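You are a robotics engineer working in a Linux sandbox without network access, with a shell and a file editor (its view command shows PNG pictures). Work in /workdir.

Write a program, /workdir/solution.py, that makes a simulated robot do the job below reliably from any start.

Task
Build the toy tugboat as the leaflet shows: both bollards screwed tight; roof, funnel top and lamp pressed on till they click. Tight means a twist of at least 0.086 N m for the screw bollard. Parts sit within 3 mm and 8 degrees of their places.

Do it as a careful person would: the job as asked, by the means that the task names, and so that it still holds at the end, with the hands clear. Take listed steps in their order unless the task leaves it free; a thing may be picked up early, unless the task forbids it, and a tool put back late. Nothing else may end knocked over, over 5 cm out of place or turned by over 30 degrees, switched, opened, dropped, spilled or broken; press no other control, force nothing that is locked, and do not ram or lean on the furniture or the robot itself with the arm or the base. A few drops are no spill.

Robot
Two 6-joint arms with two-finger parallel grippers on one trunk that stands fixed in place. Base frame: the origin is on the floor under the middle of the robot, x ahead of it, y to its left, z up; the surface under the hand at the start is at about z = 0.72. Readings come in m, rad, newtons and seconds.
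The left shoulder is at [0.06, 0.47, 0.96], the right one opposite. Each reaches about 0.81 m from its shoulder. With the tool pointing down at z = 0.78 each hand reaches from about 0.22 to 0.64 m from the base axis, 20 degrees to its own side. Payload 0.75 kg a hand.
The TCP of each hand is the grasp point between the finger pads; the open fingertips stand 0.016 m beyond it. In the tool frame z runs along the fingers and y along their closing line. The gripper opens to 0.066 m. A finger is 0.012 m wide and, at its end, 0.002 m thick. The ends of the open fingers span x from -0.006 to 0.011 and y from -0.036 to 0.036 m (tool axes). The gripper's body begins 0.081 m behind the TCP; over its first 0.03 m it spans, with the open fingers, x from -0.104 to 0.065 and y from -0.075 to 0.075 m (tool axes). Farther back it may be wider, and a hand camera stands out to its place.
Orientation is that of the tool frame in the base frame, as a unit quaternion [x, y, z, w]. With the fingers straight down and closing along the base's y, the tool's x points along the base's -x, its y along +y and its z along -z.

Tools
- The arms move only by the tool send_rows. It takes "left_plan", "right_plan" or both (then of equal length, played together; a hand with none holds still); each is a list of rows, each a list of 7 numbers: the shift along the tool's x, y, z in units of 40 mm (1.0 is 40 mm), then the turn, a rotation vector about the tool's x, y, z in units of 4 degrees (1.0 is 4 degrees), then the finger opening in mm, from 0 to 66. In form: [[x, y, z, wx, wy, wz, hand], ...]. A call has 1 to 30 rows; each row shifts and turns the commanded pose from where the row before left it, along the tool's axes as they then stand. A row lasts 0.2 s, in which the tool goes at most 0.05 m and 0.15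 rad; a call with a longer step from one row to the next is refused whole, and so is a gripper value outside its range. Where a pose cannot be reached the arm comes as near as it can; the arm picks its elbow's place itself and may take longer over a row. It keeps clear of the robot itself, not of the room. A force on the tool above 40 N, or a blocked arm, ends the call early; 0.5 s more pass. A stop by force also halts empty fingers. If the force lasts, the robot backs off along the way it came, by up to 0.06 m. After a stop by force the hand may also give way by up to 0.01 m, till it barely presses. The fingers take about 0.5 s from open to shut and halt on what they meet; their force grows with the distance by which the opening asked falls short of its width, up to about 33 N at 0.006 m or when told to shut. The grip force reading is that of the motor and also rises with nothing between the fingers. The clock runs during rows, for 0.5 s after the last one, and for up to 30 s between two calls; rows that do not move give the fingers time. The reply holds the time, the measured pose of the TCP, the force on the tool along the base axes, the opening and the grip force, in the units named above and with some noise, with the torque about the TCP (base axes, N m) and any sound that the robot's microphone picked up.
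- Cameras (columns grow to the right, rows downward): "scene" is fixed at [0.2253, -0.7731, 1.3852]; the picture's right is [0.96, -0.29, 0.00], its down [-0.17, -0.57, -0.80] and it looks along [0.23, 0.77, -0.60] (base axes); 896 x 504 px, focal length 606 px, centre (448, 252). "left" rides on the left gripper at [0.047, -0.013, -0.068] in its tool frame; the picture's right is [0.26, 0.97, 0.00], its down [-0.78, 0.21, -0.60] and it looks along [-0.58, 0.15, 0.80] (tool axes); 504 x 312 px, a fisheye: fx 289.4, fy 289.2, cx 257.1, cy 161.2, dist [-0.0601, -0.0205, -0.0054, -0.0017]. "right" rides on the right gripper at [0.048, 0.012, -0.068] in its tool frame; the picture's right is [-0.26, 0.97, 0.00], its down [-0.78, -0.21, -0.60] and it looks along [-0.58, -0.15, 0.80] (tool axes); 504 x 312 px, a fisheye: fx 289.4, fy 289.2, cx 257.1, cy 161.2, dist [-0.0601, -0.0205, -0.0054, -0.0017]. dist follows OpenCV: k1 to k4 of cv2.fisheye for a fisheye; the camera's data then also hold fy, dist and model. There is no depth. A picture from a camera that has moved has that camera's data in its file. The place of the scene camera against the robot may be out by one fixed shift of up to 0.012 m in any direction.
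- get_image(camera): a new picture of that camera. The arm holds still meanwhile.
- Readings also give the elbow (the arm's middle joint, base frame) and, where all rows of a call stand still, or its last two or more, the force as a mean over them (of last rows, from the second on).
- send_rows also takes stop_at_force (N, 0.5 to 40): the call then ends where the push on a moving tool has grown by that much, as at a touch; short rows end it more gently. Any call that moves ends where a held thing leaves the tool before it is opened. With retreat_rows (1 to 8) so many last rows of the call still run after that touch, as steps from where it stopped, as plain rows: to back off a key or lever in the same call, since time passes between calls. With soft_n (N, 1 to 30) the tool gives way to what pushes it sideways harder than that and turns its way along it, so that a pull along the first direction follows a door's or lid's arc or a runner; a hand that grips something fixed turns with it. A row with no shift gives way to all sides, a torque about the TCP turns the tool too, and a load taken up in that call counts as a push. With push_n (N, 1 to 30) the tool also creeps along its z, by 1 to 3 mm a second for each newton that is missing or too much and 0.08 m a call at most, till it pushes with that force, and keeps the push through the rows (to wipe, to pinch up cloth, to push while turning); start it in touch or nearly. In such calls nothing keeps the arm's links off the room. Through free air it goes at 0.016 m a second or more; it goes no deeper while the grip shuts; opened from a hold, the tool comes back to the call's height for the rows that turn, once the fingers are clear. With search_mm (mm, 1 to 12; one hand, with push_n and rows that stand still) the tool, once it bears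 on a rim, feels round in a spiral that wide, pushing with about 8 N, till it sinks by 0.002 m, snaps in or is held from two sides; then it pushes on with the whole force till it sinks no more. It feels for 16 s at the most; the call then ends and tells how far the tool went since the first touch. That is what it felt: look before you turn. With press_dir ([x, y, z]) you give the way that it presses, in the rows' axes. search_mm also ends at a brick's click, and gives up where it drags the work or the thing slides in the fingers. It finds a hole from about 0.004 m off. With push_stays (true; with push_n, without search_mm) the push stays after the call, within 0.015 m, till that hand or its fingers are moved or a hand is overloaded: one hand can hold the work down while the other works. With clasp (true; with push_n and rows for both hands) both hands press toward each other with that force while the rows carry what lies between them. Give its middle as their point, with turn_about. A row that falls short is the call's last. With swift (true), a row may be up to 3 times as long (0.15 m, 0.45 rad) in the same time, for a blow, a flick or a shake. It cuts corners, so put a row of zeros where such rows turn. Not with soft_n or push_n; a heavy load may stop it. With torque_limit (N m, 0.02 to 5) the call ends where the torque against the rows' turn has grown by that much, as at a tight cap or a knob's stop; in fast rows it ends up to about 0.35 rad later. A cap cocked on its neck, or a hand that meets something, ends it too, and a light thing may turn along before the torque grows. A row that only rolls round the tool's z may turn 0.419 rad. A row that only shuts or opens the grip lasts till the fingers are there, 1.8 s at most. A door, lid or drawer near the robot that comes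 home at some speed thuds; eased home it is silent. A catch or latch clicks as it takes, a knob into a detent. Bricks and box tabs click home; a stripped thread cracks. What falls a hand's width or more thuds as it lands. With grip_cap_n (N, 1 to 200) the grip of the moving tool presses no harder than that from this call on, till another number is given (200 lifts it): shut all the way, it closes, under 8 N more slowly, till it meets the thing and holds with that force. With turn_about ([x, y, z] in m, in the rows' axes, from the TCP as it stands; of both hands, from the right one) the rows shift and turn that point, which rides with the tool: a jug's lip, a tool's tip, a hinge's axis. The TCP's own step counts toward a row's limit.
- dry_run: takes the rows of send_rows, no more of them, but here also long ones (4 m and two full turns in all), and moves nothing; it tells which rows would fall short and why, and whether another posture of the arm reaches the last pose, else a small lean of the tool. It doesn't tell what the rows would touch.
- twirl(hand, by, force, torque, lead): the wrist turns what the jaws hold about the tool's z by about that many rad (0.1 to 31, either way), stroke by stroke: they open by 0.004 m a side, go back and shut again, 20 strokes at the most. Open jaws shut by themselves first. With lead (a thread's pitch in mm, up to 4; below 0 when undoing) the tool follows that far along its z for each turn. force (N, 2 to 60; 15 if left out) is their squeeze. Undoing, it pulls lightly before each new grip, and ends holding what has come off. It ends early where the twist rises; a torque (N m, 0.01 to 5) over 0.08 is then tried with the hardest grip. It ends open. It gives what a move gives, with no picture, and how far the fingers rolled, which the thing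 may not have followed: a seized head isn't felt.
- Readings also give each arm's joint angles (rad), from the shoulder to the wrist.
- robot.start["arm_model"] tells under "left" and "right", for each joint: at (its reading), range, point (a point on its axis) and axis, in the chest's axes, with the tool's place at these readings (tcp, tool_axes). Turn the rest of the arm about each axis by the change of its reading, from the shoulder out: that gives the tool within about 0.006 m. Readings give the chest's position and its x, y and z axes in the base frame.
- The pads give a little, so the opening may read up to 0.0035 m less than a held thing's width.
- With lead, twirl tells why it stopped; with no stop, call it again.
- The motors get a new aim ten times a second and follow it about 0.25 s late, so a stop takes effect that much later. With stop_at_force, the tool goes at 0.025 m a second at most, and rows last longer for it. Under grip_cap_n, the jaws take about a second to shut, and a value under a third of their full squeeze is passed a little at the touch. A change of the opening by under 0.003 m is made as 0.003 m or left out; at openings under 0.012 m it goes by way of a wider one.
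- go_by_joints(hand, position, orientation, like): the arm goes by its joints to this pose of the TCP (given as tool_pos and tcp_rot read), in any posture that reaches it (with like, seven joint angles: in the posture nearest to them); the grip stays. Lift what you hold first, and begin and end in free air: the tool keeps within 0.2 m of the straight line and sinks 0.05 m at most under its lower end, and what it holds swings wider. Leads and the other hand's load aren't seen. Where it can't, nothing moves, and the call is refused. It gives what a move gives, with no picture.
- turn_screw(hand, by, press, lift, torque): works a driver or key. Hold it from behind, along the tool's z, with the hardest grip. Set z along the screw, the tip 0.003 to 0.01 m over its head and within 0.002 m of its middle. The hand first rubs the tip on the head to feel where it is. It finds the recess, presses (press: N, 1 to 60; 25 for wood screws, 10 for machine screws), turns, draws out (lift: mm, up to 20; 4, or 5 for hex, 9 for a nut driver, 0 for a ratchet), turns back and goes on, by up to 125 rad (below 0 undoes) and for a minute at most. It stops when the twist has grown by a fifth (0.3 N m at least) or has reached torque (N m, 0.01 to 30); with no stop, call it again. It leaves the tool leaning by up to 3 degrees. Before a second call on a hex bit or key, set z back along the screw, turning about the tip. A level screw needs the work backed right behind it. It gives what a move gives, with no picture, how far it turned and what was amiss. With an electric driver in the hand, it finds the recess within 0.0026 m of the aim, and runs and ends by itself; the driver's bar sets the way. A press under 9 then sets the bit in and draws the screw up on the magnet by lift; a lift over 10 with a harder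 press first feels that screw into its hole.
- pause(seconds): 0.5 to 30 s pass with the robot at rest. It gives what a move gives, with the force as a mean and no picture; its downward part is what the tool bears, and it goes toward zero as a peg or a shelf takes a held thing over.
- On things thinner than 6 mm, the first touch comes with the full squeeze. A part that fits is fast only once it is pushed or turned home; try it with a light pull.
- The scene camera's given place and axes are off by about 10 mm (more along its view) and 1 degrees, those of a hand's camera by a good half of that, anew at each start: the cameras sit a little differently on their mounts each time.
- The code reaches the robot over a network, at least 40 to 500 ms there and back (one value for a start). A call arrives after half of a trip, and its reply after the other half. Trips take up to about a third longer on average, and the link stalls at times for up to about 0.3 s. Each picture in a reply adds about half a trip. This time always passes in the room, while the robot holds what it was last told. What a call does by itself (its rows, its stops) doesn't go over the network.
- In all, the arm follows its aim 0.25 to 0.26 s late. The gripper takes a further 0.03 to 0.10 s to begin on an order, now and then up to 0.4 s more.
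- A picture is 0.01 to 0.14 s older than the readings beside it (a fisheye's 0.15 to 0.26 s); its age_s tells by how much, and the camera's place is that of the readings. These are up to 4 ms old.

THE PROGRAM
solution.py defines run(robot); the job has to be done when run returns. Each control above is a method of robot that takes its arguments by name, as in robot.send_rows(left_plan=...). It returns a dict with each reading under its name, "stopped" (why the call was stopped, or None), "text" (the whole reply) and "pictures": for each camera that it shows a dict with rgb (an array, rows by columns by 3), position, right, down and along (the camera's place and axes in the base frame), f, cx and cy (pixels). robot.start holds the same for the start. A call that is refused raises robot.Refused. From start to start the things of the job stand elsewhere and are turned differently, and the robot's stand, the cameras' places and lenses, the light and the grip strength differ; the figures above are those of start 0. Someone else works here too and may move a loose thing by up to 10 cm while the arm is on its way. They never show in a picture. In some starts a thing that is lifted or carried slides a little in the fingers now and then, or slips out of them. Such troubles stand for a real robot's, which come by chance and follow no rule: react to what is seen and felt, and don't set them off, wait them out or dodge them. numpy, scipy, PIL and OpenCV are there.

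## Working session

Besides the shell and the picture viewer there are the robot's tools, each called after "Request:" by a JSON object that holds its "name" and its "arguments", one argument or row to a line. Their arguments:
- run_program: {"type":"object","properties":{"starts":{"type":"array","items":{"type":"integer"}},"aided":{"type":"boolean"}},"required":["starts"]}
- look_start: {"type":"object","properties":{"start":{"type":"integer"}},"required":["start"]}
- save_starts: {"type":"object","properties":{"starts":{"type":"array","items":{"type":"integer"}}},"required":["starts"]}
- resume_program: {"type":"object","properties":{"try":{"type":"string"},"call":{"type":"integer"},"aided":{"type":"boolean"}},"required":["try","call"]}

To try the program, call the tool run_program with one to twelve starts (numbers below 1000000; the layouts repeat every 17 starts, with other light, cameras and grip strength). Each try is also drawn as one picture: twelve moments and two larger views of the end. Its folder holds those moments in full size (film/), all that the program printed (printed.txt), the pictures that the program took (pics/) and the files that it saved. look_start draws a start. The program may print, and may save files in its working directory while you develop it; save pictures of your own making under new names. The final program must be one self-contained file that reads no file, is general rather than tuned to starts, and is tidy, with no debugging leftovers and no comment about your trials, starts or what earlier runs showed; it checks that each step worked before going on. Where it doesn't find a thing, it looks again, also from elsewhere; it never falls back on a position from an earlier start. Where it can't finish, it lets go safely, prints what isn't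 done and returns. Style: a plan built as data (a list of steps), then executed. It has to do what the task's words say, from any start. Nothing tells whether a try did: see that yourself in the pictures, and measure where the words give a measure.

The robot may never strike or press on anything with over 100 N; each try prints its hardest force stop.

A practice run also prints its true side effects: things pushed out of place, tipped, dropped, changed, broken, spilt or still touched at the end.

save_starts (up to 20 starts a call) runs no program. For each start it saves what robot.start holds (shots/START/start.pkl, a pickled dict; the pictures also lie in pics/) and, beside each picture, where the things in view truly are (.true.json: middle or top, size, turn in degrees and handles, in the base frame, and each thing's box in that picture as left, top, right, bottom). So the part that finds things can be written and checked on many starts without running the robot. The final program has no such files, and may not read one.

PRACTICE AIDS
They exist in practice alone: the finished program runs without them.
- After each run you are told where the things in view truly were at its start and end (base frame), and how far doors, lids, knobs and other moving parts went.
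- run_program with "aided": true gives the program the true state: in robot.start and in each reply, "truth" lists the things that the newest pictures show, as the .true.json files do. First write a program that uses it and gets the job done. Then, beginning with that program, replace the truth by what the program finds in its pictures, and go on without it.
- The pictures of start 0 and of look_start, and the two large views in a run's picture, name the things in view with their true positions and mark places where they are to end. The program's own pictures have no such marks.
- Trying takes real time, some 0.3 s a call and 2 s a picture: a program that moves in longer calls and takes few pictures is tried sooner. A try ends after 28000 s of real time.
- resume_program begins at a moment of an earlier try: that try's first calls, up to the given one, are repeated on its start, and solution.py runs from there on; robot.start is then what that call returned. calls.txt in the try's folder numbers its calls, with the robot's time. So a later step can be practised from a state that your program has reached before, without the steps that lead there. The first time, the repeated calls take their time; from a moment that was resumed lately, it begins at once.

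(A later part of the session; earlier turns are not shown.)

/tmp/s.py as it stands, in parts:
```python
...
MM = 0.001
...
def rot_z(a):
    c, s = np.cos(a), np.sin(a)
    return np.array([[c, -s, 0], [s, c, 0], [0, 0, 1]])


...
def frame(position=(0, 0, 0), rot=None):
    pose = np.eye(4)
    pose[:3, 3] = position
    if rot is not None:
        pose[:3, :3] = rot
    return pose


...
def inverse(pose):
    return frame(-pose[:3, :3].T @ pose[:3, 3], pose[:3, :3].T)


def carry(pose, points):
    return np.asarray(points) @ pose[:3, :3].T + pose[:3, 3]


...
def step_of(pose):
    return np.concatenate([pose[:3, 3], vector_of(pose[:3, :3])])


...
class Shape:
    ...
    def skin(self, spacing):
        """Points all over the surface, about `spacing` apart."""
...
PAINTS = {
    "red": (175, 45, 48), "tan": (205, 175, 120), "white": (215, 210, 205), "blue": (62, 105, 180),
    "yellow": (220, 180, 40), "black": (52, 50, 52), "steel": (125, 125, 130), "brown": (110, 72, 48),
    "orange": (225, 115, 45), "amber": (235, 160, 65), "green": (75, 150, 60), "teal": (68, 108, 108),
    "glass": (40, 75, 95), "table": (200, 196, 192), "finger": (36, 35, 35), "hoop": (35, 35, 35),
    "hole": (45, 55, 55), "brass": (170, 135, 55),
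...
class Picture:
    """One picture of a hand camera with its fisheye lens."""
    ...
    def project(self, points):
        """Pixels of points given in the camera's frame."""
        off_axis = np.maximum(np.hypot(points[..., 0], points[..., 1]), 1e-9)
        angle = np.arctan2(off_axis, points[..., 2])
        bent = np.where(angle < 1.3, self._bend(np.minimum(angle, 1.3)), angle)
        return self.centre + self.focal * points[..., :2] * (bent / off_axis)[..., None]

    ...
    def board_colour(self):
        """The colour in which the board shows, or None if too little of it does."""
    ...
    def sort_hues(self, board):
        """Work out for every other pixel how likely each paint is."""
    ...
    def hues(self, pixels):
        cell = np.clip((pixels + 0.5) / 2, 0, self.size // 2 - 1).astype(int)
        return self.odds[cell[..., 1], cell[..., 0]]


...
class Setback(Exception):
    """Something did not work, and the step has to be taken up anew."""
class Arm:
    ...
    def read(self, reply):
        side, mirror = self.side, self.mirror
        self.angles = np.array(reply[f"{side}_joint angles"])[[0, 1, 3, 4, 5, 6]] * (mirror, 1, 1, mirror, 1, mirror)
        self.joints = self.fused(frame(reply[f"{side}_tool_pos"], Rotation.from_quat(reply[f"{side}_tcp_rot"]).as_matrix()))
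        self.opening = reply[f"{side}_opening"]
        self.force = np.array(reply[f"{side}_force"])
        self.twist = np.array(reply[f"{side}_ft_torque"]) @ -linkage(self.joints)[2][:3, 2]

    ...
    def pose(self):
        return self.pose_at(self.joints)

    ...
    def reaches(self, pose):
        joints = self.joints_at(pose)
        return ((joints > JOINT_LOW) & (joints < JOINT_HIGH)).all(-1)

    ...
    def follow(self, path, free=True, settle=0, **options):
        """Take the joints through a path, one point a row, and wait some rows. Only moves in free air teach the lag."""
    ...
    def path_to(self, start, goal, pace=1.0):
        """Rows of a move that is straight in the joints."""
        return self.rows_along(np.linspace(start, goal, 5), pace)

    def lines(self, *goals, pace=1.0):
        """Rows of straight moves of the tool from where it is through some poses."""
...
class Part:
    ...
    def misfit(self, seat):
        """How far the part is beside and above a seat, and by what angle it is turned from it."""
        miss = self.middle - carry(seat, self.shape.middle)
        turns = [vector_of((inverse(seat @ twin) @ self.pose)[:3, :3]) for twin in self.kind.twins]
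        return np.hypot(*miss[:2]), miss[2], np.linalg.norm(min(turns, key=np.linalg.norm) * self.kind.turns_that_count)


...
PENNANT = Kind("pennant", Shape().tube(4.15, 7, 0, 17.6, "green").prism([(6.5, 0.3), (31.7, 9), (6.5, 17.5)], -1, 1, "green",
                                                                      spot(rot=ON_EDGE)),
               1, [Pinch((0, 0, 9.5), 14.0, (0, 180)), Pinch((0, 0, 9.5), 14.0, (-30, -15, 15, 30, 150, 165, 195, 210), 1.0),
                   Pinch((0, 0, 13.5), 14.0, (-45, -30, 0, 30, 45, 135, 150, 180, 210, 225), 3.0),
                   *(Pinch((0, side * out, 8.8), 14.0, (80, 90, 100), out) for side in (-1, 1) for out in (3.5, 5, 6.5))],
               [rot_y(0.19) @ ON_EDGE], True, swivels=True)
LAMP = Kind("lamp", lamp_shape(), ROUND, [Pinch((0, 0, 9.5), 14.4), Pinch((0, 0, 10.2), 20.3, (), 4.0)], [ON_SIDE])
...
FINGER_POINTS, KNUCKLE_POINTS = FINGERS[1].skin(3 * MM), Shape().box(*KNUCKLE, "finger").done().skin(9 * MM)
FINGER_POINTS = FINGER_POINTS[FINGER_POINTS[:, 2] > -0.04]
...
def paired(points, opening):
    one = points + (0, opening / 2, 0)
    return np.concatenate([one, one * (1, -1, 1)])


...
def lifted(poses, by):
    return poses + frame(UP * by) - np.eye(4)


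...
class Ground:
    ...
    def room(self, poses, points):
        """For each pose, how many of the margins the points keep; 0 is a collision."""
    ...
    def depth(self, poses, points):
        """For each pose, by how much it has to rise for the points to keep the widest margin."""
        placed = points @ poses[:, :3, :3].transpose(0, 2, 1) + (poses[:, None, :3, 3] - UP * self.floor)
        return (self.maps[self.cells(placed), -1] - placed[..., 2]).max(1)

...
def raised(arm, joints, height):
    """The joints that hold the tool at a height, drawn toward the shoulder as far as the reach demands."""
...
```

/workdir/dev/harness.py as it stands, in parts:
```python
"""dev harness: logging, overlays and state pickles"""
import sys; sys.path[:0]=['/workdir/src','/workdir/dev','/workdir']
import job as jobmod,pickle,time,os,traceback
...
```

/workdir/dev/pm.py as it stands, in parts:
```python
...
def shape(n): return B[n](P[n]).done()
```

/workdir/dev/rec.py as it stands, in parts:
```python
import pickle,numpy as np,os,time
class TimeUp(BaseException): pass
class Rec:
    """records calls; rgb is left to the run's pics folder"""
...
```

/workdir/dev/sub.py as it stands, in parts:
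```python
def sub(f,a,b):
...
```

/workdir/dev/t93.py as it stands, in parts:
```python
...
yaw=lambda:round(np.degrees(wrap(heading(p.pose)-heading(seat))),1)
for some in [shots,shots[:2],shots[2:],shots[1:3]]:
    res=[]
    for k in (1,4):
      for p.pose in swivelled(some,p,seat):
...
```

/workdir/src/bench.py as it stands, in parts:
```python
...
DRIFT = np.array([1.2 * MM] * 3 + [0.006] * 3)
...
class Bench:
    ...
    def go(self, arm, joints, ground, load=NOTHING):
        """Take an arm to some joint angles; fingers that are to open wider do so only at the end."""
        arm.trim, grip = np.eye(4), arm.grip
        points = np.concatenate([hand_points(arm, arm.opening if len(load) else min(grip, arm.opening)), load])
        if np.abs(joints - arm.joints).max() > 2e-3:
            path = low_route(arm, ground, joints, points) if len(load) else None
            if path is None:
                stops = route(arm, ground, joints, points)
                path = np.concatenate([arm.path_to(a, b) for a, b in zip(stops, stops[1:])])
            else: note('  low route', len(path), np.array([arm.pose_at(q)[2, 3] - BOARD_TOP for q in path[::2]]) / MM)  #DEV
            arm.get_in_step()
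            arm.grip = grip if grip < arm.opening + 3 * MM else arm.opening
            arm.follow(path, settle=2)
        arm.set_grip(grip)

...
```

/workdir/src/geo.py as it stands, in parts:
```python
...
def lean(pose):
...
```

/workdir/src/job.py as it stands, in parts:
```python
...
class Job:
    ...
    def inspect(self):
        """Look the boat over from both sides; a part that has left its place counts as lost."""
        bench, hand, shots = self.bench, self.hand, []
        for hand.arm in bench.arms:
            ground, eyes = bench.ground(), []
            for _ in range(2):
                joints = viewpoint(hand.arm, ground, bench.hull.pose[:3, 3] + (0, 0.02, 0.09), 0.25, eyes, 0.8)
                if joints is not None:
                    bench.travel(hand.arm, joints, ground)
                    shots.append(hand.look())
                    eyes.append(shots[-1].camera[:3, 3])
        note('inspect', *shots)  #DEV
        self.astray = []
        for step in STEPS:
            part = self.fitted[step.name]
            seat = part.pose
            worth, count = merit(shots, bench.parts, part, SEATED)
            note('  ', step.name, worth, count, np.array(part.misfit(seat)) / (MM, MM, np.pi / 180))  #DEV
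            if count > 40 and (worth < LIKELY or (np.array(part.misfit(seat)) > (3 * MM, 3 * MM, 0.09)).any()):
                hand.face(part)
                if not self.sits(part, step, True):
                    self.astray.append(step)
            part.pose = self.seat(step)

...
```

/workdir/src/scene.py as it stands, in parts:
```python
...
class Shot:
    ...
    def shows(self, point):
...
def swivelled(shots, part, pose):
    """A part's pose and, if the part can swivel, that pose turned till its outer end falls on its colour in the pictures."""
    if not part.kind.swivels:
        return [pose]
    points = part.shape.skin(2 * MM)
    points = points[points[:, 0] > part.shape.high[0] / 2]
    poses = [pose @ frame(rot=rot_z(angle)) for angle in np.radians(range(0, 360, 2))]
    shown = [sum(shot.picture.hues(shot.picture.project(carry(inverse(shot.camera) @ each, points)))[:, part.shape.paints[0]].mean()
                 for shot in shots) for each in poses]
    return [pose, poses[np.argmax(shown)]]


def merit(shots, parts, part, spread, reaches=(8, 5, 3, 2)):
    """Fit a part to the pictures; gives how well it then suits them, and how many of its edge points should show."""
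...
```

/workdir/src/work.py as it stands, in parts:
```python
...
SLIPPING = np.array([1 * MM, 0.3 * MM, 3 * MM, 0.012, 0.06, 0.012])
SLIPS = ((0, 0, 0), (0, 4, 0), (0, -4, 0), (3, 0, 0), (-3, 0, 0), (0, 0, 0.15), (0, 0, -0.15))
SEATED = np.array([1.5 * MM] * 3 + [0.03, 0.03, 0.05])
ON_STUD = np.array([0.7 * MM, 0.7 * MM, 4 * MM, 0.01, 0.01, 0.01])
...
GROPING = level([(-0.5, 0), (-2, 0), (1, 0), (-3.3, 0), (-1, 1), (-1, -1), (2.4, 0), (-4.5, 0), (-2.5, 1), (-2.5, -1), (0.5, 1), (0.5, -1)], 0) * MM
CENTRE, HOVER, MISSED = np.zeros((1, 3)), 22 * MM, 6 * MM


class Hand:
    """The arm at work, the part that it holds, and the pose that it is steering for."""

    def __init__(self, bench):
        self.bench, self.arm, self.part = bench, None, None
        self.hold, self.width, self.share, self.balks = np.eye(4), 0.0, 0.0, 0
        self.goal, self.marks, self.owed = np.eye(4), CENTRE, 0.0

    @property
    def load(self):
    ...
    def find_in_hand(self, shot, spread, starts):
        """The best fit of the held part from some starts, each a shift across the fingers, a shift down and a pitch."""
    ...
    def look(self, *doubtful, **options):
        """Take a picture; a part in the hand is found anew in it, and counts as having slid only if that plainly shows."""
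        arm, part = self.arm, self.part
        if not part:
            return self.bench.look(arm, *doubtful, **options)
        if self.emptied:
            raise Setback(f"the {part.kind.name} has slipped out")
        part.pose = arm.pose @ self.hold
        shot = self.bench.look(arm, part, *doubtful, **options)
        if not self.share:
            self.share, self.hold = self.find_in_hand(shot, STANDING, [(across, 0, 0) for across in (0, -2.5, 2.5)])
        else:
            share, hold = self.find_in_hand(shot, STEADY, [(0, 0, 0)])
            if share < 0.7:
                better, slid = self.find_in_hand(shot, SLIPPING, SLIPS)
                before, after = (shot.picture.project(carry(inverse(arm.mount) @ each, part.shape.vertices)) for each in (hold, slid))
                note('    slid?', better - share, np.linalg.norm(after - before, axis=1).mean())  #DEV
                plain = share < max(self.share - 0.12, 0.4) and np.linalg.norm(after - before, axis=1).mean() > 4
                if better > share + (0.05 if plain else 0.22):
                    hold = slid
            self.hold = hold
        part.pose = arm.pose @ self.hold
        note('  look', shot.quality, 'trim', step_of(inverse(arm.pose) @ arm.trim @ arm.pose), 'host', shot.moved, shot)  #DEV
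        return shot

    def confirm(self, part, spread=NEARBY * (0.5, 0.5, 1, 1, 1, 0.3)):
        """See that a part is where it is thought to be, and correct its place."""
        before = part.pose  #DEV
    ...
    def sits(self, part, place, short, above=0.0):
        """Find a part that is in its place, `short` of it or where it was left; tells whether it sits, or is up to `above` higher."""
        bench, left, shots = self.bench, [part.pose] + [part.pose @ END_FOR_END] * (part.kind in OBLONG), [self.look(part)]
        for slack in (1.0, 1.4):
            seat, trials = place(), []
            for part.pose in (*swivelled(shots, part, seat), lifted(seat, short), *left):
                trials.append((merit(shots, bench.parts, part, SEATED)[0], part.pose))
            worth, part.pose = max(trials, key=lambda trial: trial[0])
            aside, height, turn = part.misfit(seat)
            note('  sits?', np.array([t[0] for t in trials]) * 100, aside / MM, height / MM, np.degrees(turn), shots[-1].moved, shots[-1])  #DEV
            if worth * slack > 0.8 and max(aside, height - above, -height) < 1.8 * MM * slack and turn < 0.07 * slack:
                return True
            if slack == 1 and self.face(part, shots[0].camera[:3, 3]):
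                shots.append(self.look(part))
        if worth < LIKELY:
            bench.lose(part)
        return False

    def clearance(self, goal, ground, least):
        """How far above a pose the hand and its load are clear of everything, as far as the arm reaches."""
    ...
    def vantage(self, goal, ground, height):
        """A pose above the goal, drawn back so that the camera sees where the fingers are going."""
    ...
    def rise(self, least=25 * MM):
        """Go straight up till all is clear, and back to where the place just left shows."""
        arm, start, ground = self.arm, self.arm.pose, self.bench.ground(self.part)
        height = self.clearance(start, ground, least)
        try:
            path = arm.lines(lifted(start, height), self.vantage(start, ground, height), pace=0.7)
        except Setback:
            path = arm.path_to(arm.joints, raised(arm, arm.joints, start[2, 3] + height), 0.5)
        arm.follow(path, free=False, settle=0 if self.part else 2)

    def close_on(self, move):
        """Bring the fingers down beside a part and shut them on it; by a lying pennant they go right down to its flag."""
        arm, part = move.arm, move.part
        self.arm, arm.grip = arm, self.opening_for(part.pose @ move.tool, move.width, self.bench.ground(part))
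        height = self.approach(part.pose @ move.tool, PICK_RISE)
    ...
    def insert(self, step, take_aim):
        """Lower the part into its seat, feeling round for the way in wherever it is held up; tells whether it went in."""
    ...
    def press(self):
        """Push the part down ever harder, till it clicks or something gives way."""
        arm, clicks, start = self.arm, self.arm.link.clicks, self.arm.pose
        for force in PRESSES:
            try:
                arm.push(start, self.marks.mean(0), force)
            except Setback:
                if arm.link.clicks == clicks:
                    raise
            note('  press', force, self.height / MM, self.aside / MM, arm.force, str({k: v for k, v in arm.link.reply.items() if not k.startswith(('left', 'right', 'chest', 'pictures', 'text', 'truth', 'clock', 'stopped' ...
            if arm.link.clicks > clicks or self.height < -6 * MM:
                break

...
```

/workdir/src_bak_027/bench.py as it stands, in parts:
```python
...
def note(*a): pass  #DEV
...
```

```bash
cd /workdir; cp -r src src_bak_044; cat dev/sub.py; cd dev; cat > /tmp/e1.py <<'EOF'
import sys; sys.path.insert(0,'/workdir/dev')
from sub import *
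sub('scene.py','''    poses = [pose @ frame(rot=rot_z(angle)) for angle in np.radians(range(0, 360, 2))]
    shown = [sum(shot.picture.hues(shot.picture.project(carry(inverse(shot.camera) @ each, points)))[:, part.shape.paints[0]].mean()
                 for shot in shots) for each in poses]
    return [pose, poses[np.argmax(shown)]]
''','''
    def shown(shot, turned):
        pixels = shot.picture.project(carry(inverse(shot.camera) @ turned, points))
        return (shot.picture.hues(pixels)[:, part.shape.paints[0]].mean() / 255 - 0.25) * np.ptp(pixels, axis=0).sum()

    poses = [pose @ frame(rot=rot_z(angle)) for angle in np.radians(range(0, 360, 2))]
    return [pose, max(poses, key=lambda turned: sum(shown(shot, turned) for shot in shots))]
''')
EOF
python3 /tmp/e1.py; sed -i 's/for some in \[shots,shots\[:2\],shots\[2:\],shots\[1:3\]\]/for some in [shots,shots[:2],shots[2:],shots[1:3]]+[[s] for s in shots]/; s/for k in (1,4)/for k in (4,)/' t93.py;  for s in 116 115; do python3 t93.py 044_start$s 2>&1 | tail -8 & done; wait; for s in 119 110; do python3 t93.py 044_start$s 2>&1 | tail -8 & done; wait
```

```text
def sub(f,a,b):
    s=open('/workdir/src/'+f).read(); assert s.count(a)==1,(f,a[:80],s.count(a)); open('/workdir/src/'+f,'w').write(s.replace(a,b))
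def between(f,a,b,new):
    """replace from the start of a up to the start of b"""
    s=open('/workdir/src/'+f).read(); assert s.count(a)==1,(f,a,s.count(a)); i=s.index(a); j=s.index(b,i+1) if b else len(s); open('/workdir/src/'+f,'w').write(s[:i]+new+s[j:])
044_start116 4 [(4, 0.0, -20.0, 1.29), (4, -22.0, -21.1, 1.29)]
044_start116 2 [(4, 0.0, -12.1, 1.12), (4, -22.0, -21.2, 1.29)]
044_start116 2 [(4, 0.0, -12.4, 1.28), (4, -26.0, -21.7, 1.32)]
044_start116 2 [(4, 0.0, -13.3, 1.32), (4, -16.0, -18.7, 1.33)]
044_start116 1 [(4, 0.0, -6.4, 0.91), (4, -22.0, -20.5, 1.22)]
044_start116 1 [(4, 0.0, -11.9, 1.3), (4, -16.0, -18.7, 1.3)]
044_start116 1 [(4, 0.0, -10.4, 1.36), (4, -16.0, -17.8, 1.32)]
044_start116 1 [(4, 0.0, -16.6, 1.15), (4, -26.0, -21.5, 1.26)]
044_start115 4 [(4, 0.0, 2.8, 1.28), (4, 2.0, 2.8, 1.29)]
044_start115 2 [(4, 0.0, 3.3, 1.3), (4, 4.0, 3.5, 1.3)]
044_start115 2 [(4, 0.0, 3.6, 1.24), (4, 2.0, 3.8, 1.24)]
044_start115 2 [(4, 0.0, 3.9, 1.3), (4, 4.0, 4.4, 1.3)]
044_start115 1 [(4, 0.0, 3.0, 1.23), (4, 2.0, 2.9, 1.24)]
044_start115 1 [(4, 0.0, 5.2, 1.31), (4, 4.0, 6.8, 1.31)]
044_start115 1 [(4, 0.0, 3.3, 1.2), (4, 4.0, 5.0, 1.2)]
044_start115 1 [(4, 0.0, 3.6, 1.24), (4, 2.0, 3.8, 1.22)]
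044_start119 4 [(4, 0.0, -6.2, 1.18), (4, -6.0, -6.5, 1.19)]
044_start119 2 [(4, 0.0, -6.4, 1.04), (4, -4.0, -6.3, 1.04)]
044_start119 2 [(4, 0.0, -3.3, 1.33), (4, -6.0, -5.0, 1.34)]
044_start119 2 [(4, 0.0, -6.2, 1.28), (4, -2.0, -6.3, 1.3)]
044_start119 1 [(4, 0.0, -6.4, 0.87), (4, -4.0, -6.5, 0.9)]
044_start119 1 [(4, 0.0, -3.8, 1.2), (4, -6.0, -5.8, 1.23)]
044_start119 1 [(4, 0.0, -4.9, 1.34), (4, -2.0, -5.7, 1.36)]
044_start119 1 [(4, 0.0, -0.1, 1.31), (4, -6.0, -3.4, 1.28)]
044_start110 4 [(4, 0.0, -1.1, 1.04), (4, -2.0, -1.4, 1.03)]
044_start110 2 [(4, 0.0, -0.5, 0.81), (4, -2.0, -0.5, 0.81)]
044_start110 2 [(4, 0.0, -1.0, 1.3), (4, -4.0, -1.6, 1.29)]
044_start110 2 [(4, 0.0, -1.8, 1.12), (4, 0.0, -1.8, 1.12)]
044_start110 1 [(4, 0.0, -0.6, 0.68), (4, -4.0, -0.6, 0.65)]
044_start110 1 [(4, 0.0, -0.1, 0.91), (4, 0.0, -0.1, 0.91)]
044_start110 1 [(4, 0.0, -0.1, 1.29), (4, 0.0, -0.1, 1.29)]
044_start110 1 [(4, 0.0, -1.1, 1.21), (4, -4.0, -1.7, 1.19)]
```

```bash
cd /workdir/dev; cat > t96.py <<'EOF'
from harness import *
import json,glob
def old(shots, part, pose):
    points = part.shape.skin(2 * MM); points = points[points[:, 0] > part.shape.high[0] / 2]
    poses = [pose @ frame(rot=rot_z(angle)) for angle in np.radians(range(0, 360, 2))]
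    shown = [sum(shot.picture.hues(shot.picture.project(carry(inverse(shot.camera) @ each, points)))[:, part.shape.paints[0]].mean() for shot in shots) for each in poses]
    return poses[np.argmax(shown)]
class S: pass
n=0; bad=[0,0]
for run in sorted(glob.glob('/workdir/runs/04[13]_start*')):
    pics={int(os.path.basename(f).split('_')[0]):f for f in glob.glob(run+'/pics/*.png')}
    base=int(open(run+'/base').read()) if os.path.exists(run+'/base') else 0
    for f in sorted(glob.glob(run+'/o*.pkl')):
        o=pickle.load(open(f,'rb')); k=int(f[-8:-4])-base
        pen=[p for name,p in o['parts'] if name=='pennant']
        if not pen: continue
        seen=carry(inverse(o['camera']),pen[0][:3,3])
        if np.linalg.norm(seen)>0.105 or seen[2]<0.07 or abs(seen[0])>0.012: continue
        cands=[pics[j] for j in range(k,k+90) if j in pics and o['side'] in pics[j]]; best=None
        for c in cands[:14]:
            d=json.load(open(c[:-4]+'.json')); e=np.linalg.norm(np.array(d['position'])-o['camera'][:3,3])
            im=cv2.imread(c); ov=cv2.imread(f[:-4]+'.jpg'); e=np.abs(cv2.resize(ov,(63,39),interpolation=cv2.INTER_AREA).astype(int)-cv2.resize(im,(63,39),interpolation=cv2.INTER_AREA)).mean()
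            if best is None or e<best[0]: best=(e,c)
        if best is None: continue
        d=json.load(open(best[1][:-4]+'.json')); d['rgb']=cv2.imread(best[1])[...,::-1]; s=S(); s.picture=Picture(d); s.camera=o['camera']
        b=s.picture.board_colour(); s.picture.sort_hues(b if b is not None else np.array(PAINTS['teal'],float)); p=Part(PENNANT,pen[0])
        a=[round(np.degrees(step_of(inverse(pen[0])@q)[5])) for q in (old([s],p,pen[0]),swivelled([s],p,pen[0])[1])]; n+=1
        for i in (0,1): bad[i]+=abs(a[i])>8
        if max(map(abs,a))>8: print(run[-12:],f[-9:],round(best[0],1),a)
print(n,bad)
EOF
timeout 550 python3 t96.py
```

```text
041_start308 o0794.pkl 0.6 [78, 78]
041_start309 o1005.pkl 25.3 [-4, -170]
041_start309 o1009.pkl 16.3 [-14, 10]
041_start309 o1011.pkl 8.9 [-14, 10]
041_start309 o1022.pkl 0.7 [0, 30]
043_start305 o0198.pkl 0.7 [78, 78]
043_start308 o0237.pkl 0.6 [78, 78]
51 [5, 7]
```

```bash
cd /workdir/dev; cat > /tmp/e2.py <<'EOF'
import sys; sys.path.insert(0,'/workdir/dev')
from sub import *
sub('work.py','''CENTRE, HOVER, MISSED = np.zeros((1, 3)), 22 * MM, 6 * MM

''','''CENTRE, HOVER, MISSED = np.zeros((1, 3)), 22 * MM, 6 * MM


def find_seated(shots, parts, part, seat, *others):
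    """Fit a part that should be in a seat, though it may have swivelled there or be in some other pose; gives as `merit` does."""
    spread = SEATED * (1, 1, 1, 1, 1, 4 if part.kind.swivels else 1)
    trials = [(*merit(shots, parts, part, spread), part.pose) for part.pose in (*swivelled(shots, part, seat), *others)]
    note('  seated', np.array([t[0] for t in trials]) * 100)  #DEV
    worth, count, part.pose = max(trials, key=lambda trial: trial[0])
    return worth, count

''')
sub('work.py','''            seat, trials = place(), []
            for part.pose in (*swivelled(shots, part, seat), lifted(seat, short), *left):
                trials.append((merit(shots, bench.parts, part, SEATED)[0], part.pose))
            worth, part.pose = max(trials, key=lambda trial: trial[0])
            aside, height, turn = part.misfit(seat)
            note('  sits?', np.array([t[0] for t in trials]) * 100, aside''','''            seat = place()
            worth = find_seated(shots, bench.parts, part, seat, lifted(seat, short), *left)[0]
            aside, height, turn = part.misfit(seat)
            note('  sits?', worth, aside''')
sub('job.py','''            worth, count = merit(shots, bench.parts, part, SEATED)
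''','''            worth, count = find_seated(shots, bench.parts, part, seat)
''')
sub('job.py','(3 * MM, 3 * MM, 0.09)','(3 * MM, 3 * MM, 0.08)')
# rise
sub('work.py','''        """Go straight up till all is clear, and back to where the place just left shows."""
        arm, start, ground = self.arm, self.arm.pose, self.bench.ground(self.part)
        height = self.clearance(start, ground, least)
        try:
            path = arm.lines(lifted(start, height), self.vantage(start, ground, height), pace=0.7)
        except Setback:
            path = arm.path_to(arm.joints, raised(arm, arm.joints, start[2, 3] + height), 0.5)
        arm.follow(path, free=False, settle=0 if self.part else 2)
''','''        """Go straight up till all is clear, and back to where the place just left shows.

        An arm that is nearly stretched may stay short of that height, and is then drawn in as it rises."""
        arm, start, ground = self.arm, self.arm.pose, self.bench.ground(self.part)
        height = self.clearance(start, ground, least)
        if arm.reaches(lifted(start, height)):
            arm.follow(arm.lines(lifted(start, height), self.vantage(start, ground, height), pace=0.7), free=False, settle=0 if self.part else 2)
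        note('  rose', (arm.pose[2, 3] - start[2, 3]) / MM, 'of', height / MM, arm.joints * 10)  #DEV
        for spare in (0, 10 * MM):
            if arm.pose[2, 3] < start[2, 3] + height - 9 * MM:
                arm.follow(arm.path_to(arm.joints, raised(arm, arm.joints, start[2, 3] + height + spare), 0.5), free=False, settle=2)
                note('  !rose again', (arm.pose[2, 3] - start[2, 3]) / MM, 'of', height / MM, (arm.pose - start)[:3, 3] / MM, arm.joints * 10)  #DEV
''')
# go
sub('bench.py','''        """Take an arm to some joint angles; fingers that are to open wider do so only at the end."""
        arm.trim, grip = np.eye(4), arm.grip
''','''        """Take an arm to some joint angles. Fingers that are to open wider do so at the end; they close only above all things."""
        arm.trim, grip = np.eye(4), arm.grip
        if not len(load) and grip < arm.opening - 3 * MM:
            sweep = np.concatenate([paired(FINGER_POINTS, opening) for opening in np.linspace(grip, arm.opening, 6)])
            if ground.room(arm.pose[None], sweep)[0] < 3:
                arm.grip = arm.opening
                note('  !clear first', ground.room(arm.pose[None], sweep)[0], ground.depth(arm.pose[None], sweep)[0] / MM)  #DEV
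                self.go(arm, raised(arm, arm.joints, arm.pose[2, 3] + ground.depth(arm.pose[None], sweep)[0]), ground)
''')
# turned in the fingers
sub('work.py','''SEATED = np''','''TIPS = [(0, 0, pitch) for pitch in (0.45, -0.45, 0.8, -0.8, 1.2, -1.2)]
SEATED = np''')
sub('work.py','''                if better > share + (0.05 if plain else 0.22):
                    hold = slid
            self.hold = hold
''','''                if better > share + (0.05 if plain else 0.22):
                    hold = slid
                if max(share, better) < 0.55:
                    best, tipped = self.find_in_hand(shot, SLIPPING, TIPS)
                    if best > max(share, better, 0.3) + 0.15 and lean(inverse(self.hold) @ tipped) > 0.3:
                        self.hold = tipped
                        raise Setback(f"the {part.kind.name} has tipped in the fingers")
            self.hold = hold
''')
sub('work.py','''                if arm.link.clicks == clicks:
                    self.press()
''','''                if arm.link.clicks == clicks and step.wobbly:
                    self.look(spread=DRIFT / 2)
                if arm.link.clicks == clicks:
                    self.press()
''')
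EOF
python3 /tmp/e2.py; grep -n "def lean" -A3 ../src/geo.py;  python3 t94.py 044_start116 1154 1156 1230 1244 2>&1 | cut -c1-200 | grep -v ' look ' | tail -8
```

```text
91:def lean(pose):
92-    return np.arccos(np.clip(pose[2, 2], -1, 1))
93-
94-
1230     in hand 7 0.80 [0.0 0.0 -0.7 0.1 4.9 0.0]
1230     slid? 0.17 1.30
    1230 hold [0.4 -0.0 -0.1 -0.1 0.1 -0.2] lamp over seat [ 0.6  1.7 14.5] lean 3.1 mast 0.3
1244     in hand 1 0.34 [0.1 -0.1 -0.2 -0.0 0.0 -0.0]
1244     in hand 7 0.42 [-0.1 0.1 -1.2 0.1 0.7 0.0]
1244     slid? 0.09 0.82
1244     in hand 6 0.55 [1.8 0.3 -2.7 0.1 46.6 -0.0]
    1244 hold [0.7 -0.1 -0.1 -0.1 0.1 -0.2] lamp over seat [-2.9 -5.4 16.6] lean 2.9 mast 0.3
```

```bash
cd /workdir/dev; cat > /tmp/e3.py <<'EOF'
import sys; sys.path.insert(0,'/workdir/dev')
from sub import *
sub('work.py','''                if max(share, better) < 0.55:
                    best, tipped = self.find_in_hand(shot, SLIPPING, TIPS)
                    if best > max(share, better, 0.3) + 0.15 and''','''                if part.kind is LAMP and max(share, better) < 0.6:
                    best, tipped = self.find_in_hand(shot, SLIPPING, TIPS)
                    if best > max(share, better, 0.3) + 0.12 and''')
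sub('work.py','''TIPS = [(0, 0, pitch) for pitch in (0.45, -0.45, 0.8, -0.8, 1.2, -1.2)]''','''TIPS = [(across, 0, way * pitch) for way in (1, -1) for pitch in (0.4, 0.65, 0.9, 1.2, 1.6) for across in (0, 2.5 * way)]''')
EOF
python3 /tmp/e3.py; sed -i 's/^    hand.look(spread=DRIFT if k<2 else DRIFT\/2,host=job.fitted\[.mast.\] if k else None); first/    keep=hand.hold\n    try: hand.look(spread=DRIFT if k<2 else DRIFT\/2,host=job.fitted["mast"] if k else None)\n    except Setback as e: print("SETBACK",e); hand.hold=keep\n    first/' t94.py; python3 t94.py 044_start116 1154 1156 1230 1244 1261 2>&1 | cut -c1-200 | grep -v ' look ' | tail -12; for r in 115:966:1075 119:1107:1235; do IFS=: read s a b <<< "$r"; python3 t94.py 044_start$s $(ls ../runs/044_start$s/pics | grep png | awk -F_ -v a=$a -v b=$b '$1+0>=a && $1+0<=b{print $1+0}' | sort -n) 2>&1 | cut -c1-160 | grep -v -e ' look ' -e 'slid?'; done
```

```text
    1230 hold [0.4 -0.0 -0.1 -0.1 0.1 -0.2] lamp over seat [ 0.6  1.7 14.5] lean 3.1 mast 0.3
1244     in hand 1 0.34 [0.1 -0.1 -0.2 -0.0 0.0 -0.0]
1244     in hand 7 0.42 [-0.1 0.1 -1.2 0.1 0.7 0.0]
1244     slid? 0.09 0.82
1244     in hand 20 0.72 [2.8 -0.0 -1.6 0.4 53.7 -0.2]
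SETBACK the lamp has tipped in the fingers
    1244 hold [0.4 -0.0 -0.1 -0.1 0.1 -0.2] lamp over seat [ -5.6 -16.7  24.9] lean 93.8 mast 0.3
1261     in hand 1 0.11 [-0.0 -0.0 -0.0 -0.0 0.0 -0.0]
1261     in hand 7 0.27 [3.3 -0.2 -4.8 0.1 4.9 0.3]
1261     slid? 0.15 16.03
1261     in hand 20 0.28 [2.3 -0.0 -0.8 -0.0 36.9 -0.0]
    1261 hold [6.2 -0.5 -0.4 -0.0 5.0 -0.2] lamp over seat [-10.1  -5.5 -41.8] lean 4.2 mast 0.8
 966     in hand 3 0.22 [0.7 -0.0 0.0 0.1 -0.0 0.0]
    966 hold [0.0 -0.0 -0.0 0.0 0.0 0.0] lamp over seat [ 3.  -3.8 17.7] lean 0.2 mast 0.0
 974     in hand 1 0.22 [-0.1 0.1 0.1 0.1 -0.0 0.0]
 974     in hand 7 0.58 [-1.6 -0.1 2.0 0.0 1.2 -0.0]
 974     in hand 20 0.44 [0.6 -0.0 0.3 0.3 -11.3 -0.0]
    974 hold [0.9 -0.1 2.3 0.0 1.2 -0.0] lamp over seat [ 2.  -2.  11.1] lean 1.2 mast 0.1
 986     in hand 1 0.67 [0.1 -0.0 -0.0 0.2 0.0 -0.0]
 986     in hand 7 0.64 [1.0 -0.0 -0.4 0.0 -4.0 0.0]
    986 hold [0.9 -0.1 2.2 0.1 1.2 -0.2] lamp over seat [ 0.9  1.2 14.5] lean 0.9 mast 0.1
 997     in hand 1 0.58 [0.0 0.0 -0.0 0.0 -0.0 -0.0]
 997     in hand 7 0.57 [-2.5 -0.1 -0.0 0.1 -0.6 -0.0]
 997     in hand 20 0.44 [1.2 0.0 -1.0 -0.2 -10.0 0.1]
    997 hold [0.9 -0.0 2.2 0.1 1.2 -0.2] lamp over seat [ 0.2  0.2 16. ] lean 1.2 mast 0.1
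1007     in hand 1 0.57 [0.0 -0.0 -0.0 0.1 -0.0 -0.0]
1007     in hand 7 0.57 [0.1 -0.0 -0.2 0.0 -1.8 0.0]
1007     in hand 20 0.31 [-1.4 -0.3 -1.8 0.1 -19.3 0.0]
    1007 hold [0.9 -0.1 2.2 0.2 1.2 -0.3] lamp over seat [-0.4  1.7 14.5] lean 1.1 mast 0.1
1018     in hand 1 0.60 [0.1 -0.0 -0.0 0.2 0.0 -0.0]
1018     in hand 7 0.63 [1.0 -0.1 -0.5 0.1 -4.5 0.0]
    1018 hold [0.9 -0.1 2.1 0.2 1.2 -0.4] lamp over seat [ 0.4  0.7 16.7] lean 1.2 mast 0.2
1027     in hand 1 0.56 [0.0 -0.0 -0.0 0.1 -0.0 -0.0]
1027     in hand 7 0.61 [-0.3 -0.0 -0.1 -0.1 -0.9 0.0]
    1027 hold [0.9 -0.1 2.1 0.3 1.1 -0.5] lamp over seat [-0.9 -0.8 15.6] lean 1.2 mast 0.2
1039     in hand 1 0.61 [0.0 0.0 0.1 0.1 -0.0 -0.0]
1039     in hand 7 0.60 [0.0 0.0 0.0 0.1 -0.4 -0.0]
    1039 hold [0.9 -0.1 2.1 0.3 1.1 -0.6] lamp over seat [ 1.5 -2.5 15.4] lean 1.0 mast 0.2
1053     in hand 1 0.61 [0.0 -0.0 -0.0 0.0 -0.0 -0.0]
1053     in hand 7 0.63 [-0.3 -0.0 -0.2 0.1 -1.4 0.0]
    1053 hold [0.9 -0.1 2.1 0.4 1.1 -0.7] lamp over seat [-1.2  5.8 14.3] lean 0.9 mast 0.3
1065     in hand 1 0.57 [0.0 -0.0 -0.1 0.1 -0.0 -0.0]
1065     in hand 7 0.53 [0.3 -0.0 -0.1 0.1 -0.3 -0.0]
1065     in hand 20 0.37 [-1.4 -0.3 -1.7 0.2 -17.3 0.1]
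    1065 hold [0.9 -0.1 2.0 0.4 1.1 -0.7] lamp over seat [-1.6  3.2 20.1] lean 0.8 mast 0.4
1075     in hand 1 0.63 [-0.0 0.0 -0.0 0.0 -0.0 -0.0]
1075     in hand 7 0.63 [-1.5 -0.1 0.1 0.1 0.2 -0.0]
    1075 hold [0.8 -0.0 2.0 0.4 1.0 -0.8] lamp over seat [ 2.1  1.5 17.6] lean 0.9 mast 0.4
1107     in hand 3 0.57 [-1.3 -0.2 0.1 -0.3 0.1 0.0]
    1107 hold [-0.0 -0.0 -0.0 0.0 0.0 0.0] lamp over seat [-2.3 -0.8 16.7] lean 0.6 mast 0.0
1116     in hand 1 0.58 [0.1 -0.1 0.1 -0.2 0.2 0.0]
1116     in hand 7 0.69 [0.3 -0.2 0.1 -0.0 3.1 0.0]
    1116 hold [-0.0 -0.1 0.1 -0.1 0.2 -0.2] lamp over seat [-2.   1.6 16.5] lean 0.5 mast 0.1
1128     in hand 1 0.60 [0.1 -0.0 0.1 -0.2 0.2 0.0]
1128     in hand 7 0.65 [-0.1 -0.0 -0.3 0.1 3.3 -0.0]
    1128 hold [-0.0 -0.1 0.3 -0.1 0.3 -0.4] lamp over seat [-2.8  2.1 14.7] lean 0.5 mast 0.3
1136     in hand 1 0.68 [0.1 -0.1 0.1 -0.1 0.2 0.0]
1136     in hand 7 0.69 [0.4 -0.2 0.4 -0.1 1.2 0.0]
    1136 hold [-0.1 -0.2 0.4 -0.2 0.6 -0.4] lamp over seat [ 0.3  0.5 15.8] lean 0.7 mast 0.4
1148     in hand 1 0.66 [0.1 -0.0 0.1 0.1 0.3 -0.0]
1148     in hand 7 0.68 [-0.0 -0.0 -0.1 0.1 2.3 0.0]
    1148 hold [-0.1 -0.2 0.6 -0.1 0.8 -0.4] lamp over seat [-3.4  1.9 17.3] lean 1.1 mast 0.5
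1157     in hand 1 0.67 [0.1 -0.1 0.1 -0.1 0.2 0.0]
1157     in hand 7 0.68 [-0.1 -0.0 -0.1 0.0 2.0 0.0]
    1157 hold [-0.2 -0.3 0.7 -0.2 1.1 -0.5] lamp over seat [-0.5  1.4 15.8] lean 1.4 mast 0.6
1169     in hand 1 0.69 [0.1 -0.0 0.1 -0.1 0.2 0.0]
1169     in hand 7 0.70 [-0.3 0.1 -0.4 0.1 2.1 -0.0]
    1169 hold [-0.3 -0.3 0.8 -0.2 1.3 -0.5] lamp over seat [-0.6  1.3 17.1] lean 1.6 mast 0.7
1178     in hand 1 0.66 [0.1 -0.0 0.0 -0.1 0.2 0.0]
1178     in hand 7 0.71 [-0.4 0.1 -0.5 0.0 1.8 0.0]
    1178 hold [-0.3 -0.4 0.9 -0.2 1.4 -0.6] lamp over seat [ 1.5  0.6 17. ] lean 1.7 mast 0.7
1190     in hand 1 0.64 [0.0 -0.0 0.0 -0.1 0.1 0.0]
1190     in hand 7 0.70 [-0.7 0.2 -0.9 0.1 2.8 -0.1]
    1190 hold [-0.3 -0.4 0.9 -0.2 1.6 -0.7] lamp over seat [-3.5  3.4 19.5] lean 2.1 mast 0.7
1200     in hand 1 0.65 [-0.0 -0.0 -0.0 -0.1 0.1 0.0]
1200     in hand 7 0.71 [-0.7 0.2 -0.8 0.1 2.7 -0.1]
    1200 hold [-0.2 -0.4 0.9 -0.3 1.7 -0.8] lamp over seat [-1.2  3.2 17.7] lean 1.9 mast 0.7
1210     in hand 1 0.66 [0.0 -0.0 -0.0 -0.0 0.1 0.0]
1210     in hand 7 0.73 [-0.7 0.2 -0.8 0.2 2.5 -0.1]
    1210 hold [-0.2 -0.4 0.9 -0.3 1.8 -0.8] lamp over seat [-1.8  0.8 18.1] lean 2.3 mast 0.9
1218     in hand 1 0.66 [0.0 -0.0 0.0 -0.1 0.1 0.0]
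1218     in hand 7 0.71 [-0.1 0.0 -0.1 -0.0 0.8 0.0]
    1218 hold [-0.2 -0.4 0.9 -0.3 1.9 -0.8] lamp over seat [ 2.1  0.6 17.9] lean 2.2 mast 0.8
1232     in hand 1 0.54 [0.0 0.1 -0.1 -0.0 -0.0 -0.0]
1232     in hand 7 0.63 [1.1 0.3 -0.8 -0.2 1.1 0.2]
    1232 hold [-0.2 -0.3 0.8 -0.3 1.9 -0.9] lamp over seat [ -98.2   73.9 -165. ] lean 88.2 mast 0.8
1234     in hand 1 0.46 [0.0 0.1 -0.0 0.0 0.0 -0.0]
1234     in hand 7 0.64 [1.4 0.3 -0.9 -0.2 1.2 0.1]
    1234 hold [-0.2 -0.3 0.8 -0.3 1.9 -0.9] lamp over seat [ -93.5   76.4 -172.1] lean 88.9 mast 0.8
```

```bash
cd /workdir; grep -l "SCAN" runs/*/log.txt | head -20; for f in $(grep -l "SCAN" runs/*/log.txt | tail -9); do echo $f; grep -e "SCAN" -e TRIAL -e "  put " $f | awk '/SCAN /{p=1} p' | cut -c1-110 | head -26; done
```

```text
runs/043_start104/log.txt
runs/043_start24/log.txt
runs/043_start305/log.txt
runs/043_start308/log.txt
runs/043_start322/log.txt
runs/043_start327/log.txt
runs/043_start344/log.txt
runs/043_start35/log.txt
runs/043_start36/log.txt
runs/043_start50/log.txt
runs/043_start24/log.txt
 270   SCAN right tilt 54.38 hold [0.2 -0.2 0.0]
 273   TRIAL 0 [0.2 0.2 14.5] [0.5 1.4 8.3]
 282   TRIAL -1.50 [-2.0 0.1 17.5] [-2.1 0.8 8.2]
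 291   TRIAL 1.50 [1.9 -0.9 17.6] [1.3 -0.3 8.0]
 300   TRIAL -3 [-3.8 -0.2 18.5] [-4.7 0.8 8.3]
 309   TRIAL 3 [2.5 -0.1 15.9] [2.6 1.1 8.1]
 317   TRIAL -4.50 [-4.5 -0.3 16.5] [-5.3 -0.1 8.2]
 326   TRIAL -0.75 [-0.8 0.3 16.2] [-1.4 -0.5 8.3]
 331   TRIAL 0.75 [0.6 0.2 14.2] [-0.0 2.0 8.1]
 336   TRIAL -2.25 [-2.7 -0.2 15.6] [-2.4 0.4 3.1]
 345   TRIAL 2.25 [2.3 0.5 17.1] [1.4 0.4 8.1]
 353   TRIAL -3.75 [-4.1 -0.2 15.5] [-5.6 -1.3 8.1]
 356   SCANNED [-0.4 0.2 -0.1]
 370   put True 1.29 1.24
runs/043_start305/log.txt
 271   SCAN right tilt 54.76 hold [0.7 -0.0 0.7]
 275   TRIAL 0 [0.0 -0.1 9.1] [-0.2 -0.4 7.8]
 282   TRIAL -1.50 [-1.6 -0.5 19.9] [-0.9 0.2 1.5]
 291   TRIAL 1.50 [2.2 0.4 15.9] [1.5 0.1 7.8]
 298   TRIAL -3 [-3.2 0.4 16.6] [-3.2 0.0 7.9]
 307   TRIAL 3 [3.5 0.6 16.1] [3.3 0.3 7.7]
 313   TRIAL -4.50 [-5.0 0.2 10.3] [-5.6 -0.6 8.0]
 321   TRIAL -0.75 [-0.4 -0.1 14.7] [-0.6 0.2 7.8]
 328   TRIAL 0.75 [0.3 0.0 18.8] [0.3 -0.5 7.5]
 336   TRIAL -2.25 [-2.2 -0.2 15.2] [-3.6 0.3 7.9]
 345   TRIAL 2.25 [2.6 -0.3 16.8] [1.8 -1.5 7.9]
 354   TRIAL -3.75 [-4.2 0.2 17.6] [-4.8 -0.2 7.8]
 357   SCANNED [-0.0 0.0 -0.0]
 374   put True 0.92 0.48
runs/043_start308/log.txt
 283   SCAN left tilt -70.02 hold [-0.3 0.2 2.0]
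 286   TRIAL 0 [-0.2 -0.3 13.9] [-0.4 -1.0 7.7]
 297   TRIAL -1.50 [-1.7 0.0 20.0] [-0.9 -0.2 7.5]
 303   TRIAL 1.50 [1.9 0.1 12.5] [3.0 -1.0 7.8]
 306   TRIAL -3 [-2.9 0.4 13.2] [-2.9 1.0 12.8]
 316   TRIAL 3 [3.2 -0.5 16.5] [4.3 -0.3 7.9]
 319   TRIAL -4.50 [-4.3 0.1 14.5] [-4.3 1.0 12.7]
 324   TRIAL -0.75 [-1.0 -0.0 14.6] [0.4 -1.3 7.5]
 330   TRIAL 0.75 [1.0 0.3 15.9] [1.3 -0.9 3.0]
 336   TRIAL -2.25 [-2.4 0.0 16.3] [-2.3 -0.4 7.6]
 341   TRIAL 2.25 [1.9 0.0 14.7] [2.5 -1.8 3.7]
 348   TRIAL -3.75 [-3.9 0.2 19.1] [-3.8 0.2 7.6]
 351   SCANNED [0.6 0.1 -0.1]
 364   put False 7.37 1.00
 375   put False 7.18 0.97
 389   put True 1.32 0.27
runs/043_start322/log.txt
 264   SCAN right tilt 54.87 hold [1.5 -0.0 1.7]
 271   TRIAL 0 [-0.3 0.3 12.9] [-1.3 0.5 9.2]
 281   TRIAL -1.50 [-2.4 -0.4 20.5] [-1.7 -1.1 8.6]
 285   TRIAL 1.50 [1.6 -0.2 11.9] [1.4 0.3 8.0]
 289   TRIAL -3 [-3.5 -0.1 11.2] [-3.6 0.9 8.5]
 293   TRIAL 3 [3.4 -0.2 12.8] [4.1 0.6 7.8]
 299   TRIAL -4.50 [-5.0 0.2 12.1] [-5.9 0.2 8.5]
 305   TRIAL -0.75 [-0.5 -0.2 14.0] [-0.2 -0.1 8.2]
 309   TRIAL 0.75 [0.5 -0.3 13.3] [0.3 -0.9 8.2]
 314   TRIAL -2.25 [-2.3 -0.4 15.0] [-3.0 -0.7 8.5]
 318   TRIAL 2.25 [2.2 0.2 14.9] [3.1 0.5 7.9]
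 326   TRIAL -3.75 [-2.9 -0.2 10.3] [-3.3 -1.1 8.3]
 329   SCANNED [-0.3 -0.2 0.0]
 343   put False 7.72 2.31
 355   put False 7.75 2.53
 366   put False 7.60 1.08
 379   put True 1.06 0.73
runs/043_start327/log.txt
 291   SCAN right tilt 59.35 hold [-0.7 0.0 0.0]
 293   TRIAL 0 [0.2 0.1 10.8] [0.0 -1.7 10.1]
 302   TRIAL -1.50 [-1.9 -1.1 16.8] [-2.3 0.2 8.2]
 308   TRIAL 1.50 [1.7 -0.2 14.7] [1.4 1.0 8.1]
 313   TRIAL -3 [-3.3 0.3 14.1] [-3.5 0.3 12.7]
 322   TRIAL 3 [2.4 1.6 16.4] [2.6 1.5 8.3]
 328   TRIAL -4.50 [-4.4 0.3 11.9] [-5.0 -0.3 8.9]
 333   TRIAL -0.75 [-1.2 0.2 13.4] [-0.2 0.1 3.5]
 341   TRIAL 0.75 [1.1 0.3 13.6] [0.8 -0.6 8.1]
 349   TRIAL -2.25 [-2.8 0.3 10.6] [-3.0 0.8 8.7]
 355   TRIAL 2.25 [2.6 -0.2 11.8] [2.1 0.7 8.1]
 363   TRIAL -3.75 [-4.0 -0.9 10.4] [-4.2 -1.2 10.6]
 366   SCANNED [0.1 -0.3 0.1]
 383   put True 1.29 1.34
runs/043_start344/log.txt
 665   SCAN right tilt 59.89 hold [-0.2 -0.2 0.7]
 673   TRIAL 0 [0.2 1.4 12.5] [-0.7 1.1 6.0]
 681   TRIAL -1.50 [-2.0 -0.0 17.3] [-2.2 -0.4 8.2]
 686   TRIAL 1.50 [1.1 0.3 13.6] [1.0 1.1 7.9]
 694   TRIAL -3 [-3.0 -0.6 8.6] [-3.4 -0.6 8.6]
 703   TRIAL 3 [2.9 -0.4 16.5] [2.4 -0.5 7.9]
 711   TRIAL -4.50 [-4.9 -0.2 9.3] [-4.9 -0.5 8.9]
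 719   TRIAL -0.75 [-0.6 0.4 17.1] [0.6 2.0 1.8]
 728   TRIAL 0.75 [0.7 0.1 20.6] [0.3 -0.2 7.7]
 736   TRIAL -2.25 [-2.4 -0.1 19.8] [-2.6 0.6 8.3]
 744   TRIAL 2.25 [2.4 -0.2 19.0] [1.9 0.3 7.7]
 750   TRIAL -3.75 [-3.8 -0.4 10.1] [-4.4 0.0 8.5]
 753   SCANNED [-0.2 -1.1 -0.1]
 765   put False 7.67 1.52
 776   put False 8.07 1.21
 788   put False 6.55 1.22
 800   put False 7.39 0.74
 811   put False 6.42 1.78
 822   put False 6.33 0.61
 832   put False 5.61 0.64
 844   put False 6.81 0.65
 856   put False 6.29 0.98
 866   put True 0.55 0.45
runs/043_start35/log.txt
 313   SCAN right tilt 24.72 hold [-1.6 -0.4 0.9]
 320   TRIAL 0 [-0.1 -0.0 19.4] [1.5 0.0 5.9]
 328   TRIAL -1.50 [-1.2 1.2 13.7] [-3.4 0.8 12.2]
 338   TRIAL 1.50 [1.3 0.0 13.5] [0.5 -0.3 6.0]
 342   TRIAL -3 [-2.8 0.1 12.1] [-3.7 -0.4 6.6]
 352   TRIAL 3 [2.1 -0.2 15.7] [1.0 -0.3 5.8]
 359   TRIAL -4.50 [-4.2 -0.1 7.1] [-3.0 -0.2 6.5]
 364   TRIAL -0.75 [-0.3 -0.1 10.1] [-0.2 -0.5 5.8]
 369   TRIAL 0.75 [0.8 -0.3 12.1] [-1.2 -0.5 5.8]
 378   TRIAL -2.25 [-2.4 -0.2 22.7] [-3.9 -0.5 6.2]
 383   TRIAL 2.25 [2.3 0.0 14.8] [2.8 -0.4 5.6]
 390   TRIAL -3.75 [-3.2 0.0 2.3] [-3.2 0.0 2.3]
 393   SCANNED [-0.4 -0.2 -0.1]
 408   put False 5.76 1.23
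 421   put False 5.75 0.50
 432   put False 5.59 0.97
 444   put False 5.81 1.47
 455   put False 6.25 0.23
 467   put False 5.78 2.30
 479   put False 5.57 1.54
 489   put True -1.02 2.71
runs/043_start36/log.txt
 298   SCAN right tilt 60.14 hold [0.9 -0.3 0.6]
 306   TRIAL 0 [-0.2 -0.3 11.1] [-0.3 -0.4 3.1]
 313   TRIAL -1.50 [-1.5 -0.1 21.1] [-2.5 -0.0 8.3]
 320   TRIAL 1.50 [1.6 -0.3 12.5] [1.8 -0.5 7.6]
 328   TRIAL -3 [-3.2 -0.1 19.0] [-4.4 -0.7 8.2]
 337   TRIAL 3 [2.9 0.7 16.5] [3.0 1.0 7.6]
 343   TRIAL -4.50 [-4.8 -0.4 17.5] [-5.7 -1.7 8.2]
 349   TRIAL -0.75 [-0.8 0.4 16.9] [-0.3 0.6 7.6]
 358   TRIAL 0.75 [0.6 1.0 17.6] [-0.6 1.1 7.7]
 367   TRIAL -2.25 [-2.6 0.2 16.7] [-3.1 0.2 7.8]
 375   TRIAL 2.25 [2.5 -0.1 18.3] [2.5 -0.1 7.6]
 384   TRIAL -3.75 [-4.4 0.4 17.4] [-5.0 0.1 8.1]
 387   SCANNED [-0.3 0.1 -0.2]
 402   put True 1.25 0.17
runs/043_start50/log.txt
 281   SCAN right tilt 54.97 hold [1.5 -0.5 0.9]
 286   TRIAL 0 [-0.4 -0.0 11.9] [-0.5 0.2 7.1]
 293   TRIAL -1.50 [-1.5 -0.1 15.1] [-2.2 -0.6 4.1]
 301   TRIAL 1.50 [1.9 0.2 15.9] [1.4 -0.6 8.0]
 306   TRIAL -3 [-3.2 -0.4 16.8] [-3.8 0.3 8.3]
 310   TRIAL 3 [3.1 -0.3 13.6] [4.7 0.3 7.8]
 318   TRIAL -4.50 [-4.8 -0.2 10.5] [-4.8 -0.8 8.2]
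 324   TRIAL -0.75 [-0.4 0.0 14.3] [-0.8 -0.6 8.1]
 334   TRIAL 0.75 [1.1 -0.7 18.3] [1.6 -1.4 7.8]
 343   TRIAL -2.25 [-2.1 0.2 19.0] [-3.6 0.2 8.0]
 347   TRIAL 2.25 [2.4 0.4 13.5] [3.1 0.3 7.7]
 354   TRIAL -3.75 [-3.9 0.1 12.4] [-4.1 1.2 7.9]
 357   SCANNED [-0.4 0.5 -0.0]
 371   put False 7.72 1.59
 385   put True -0.47 0.44
```

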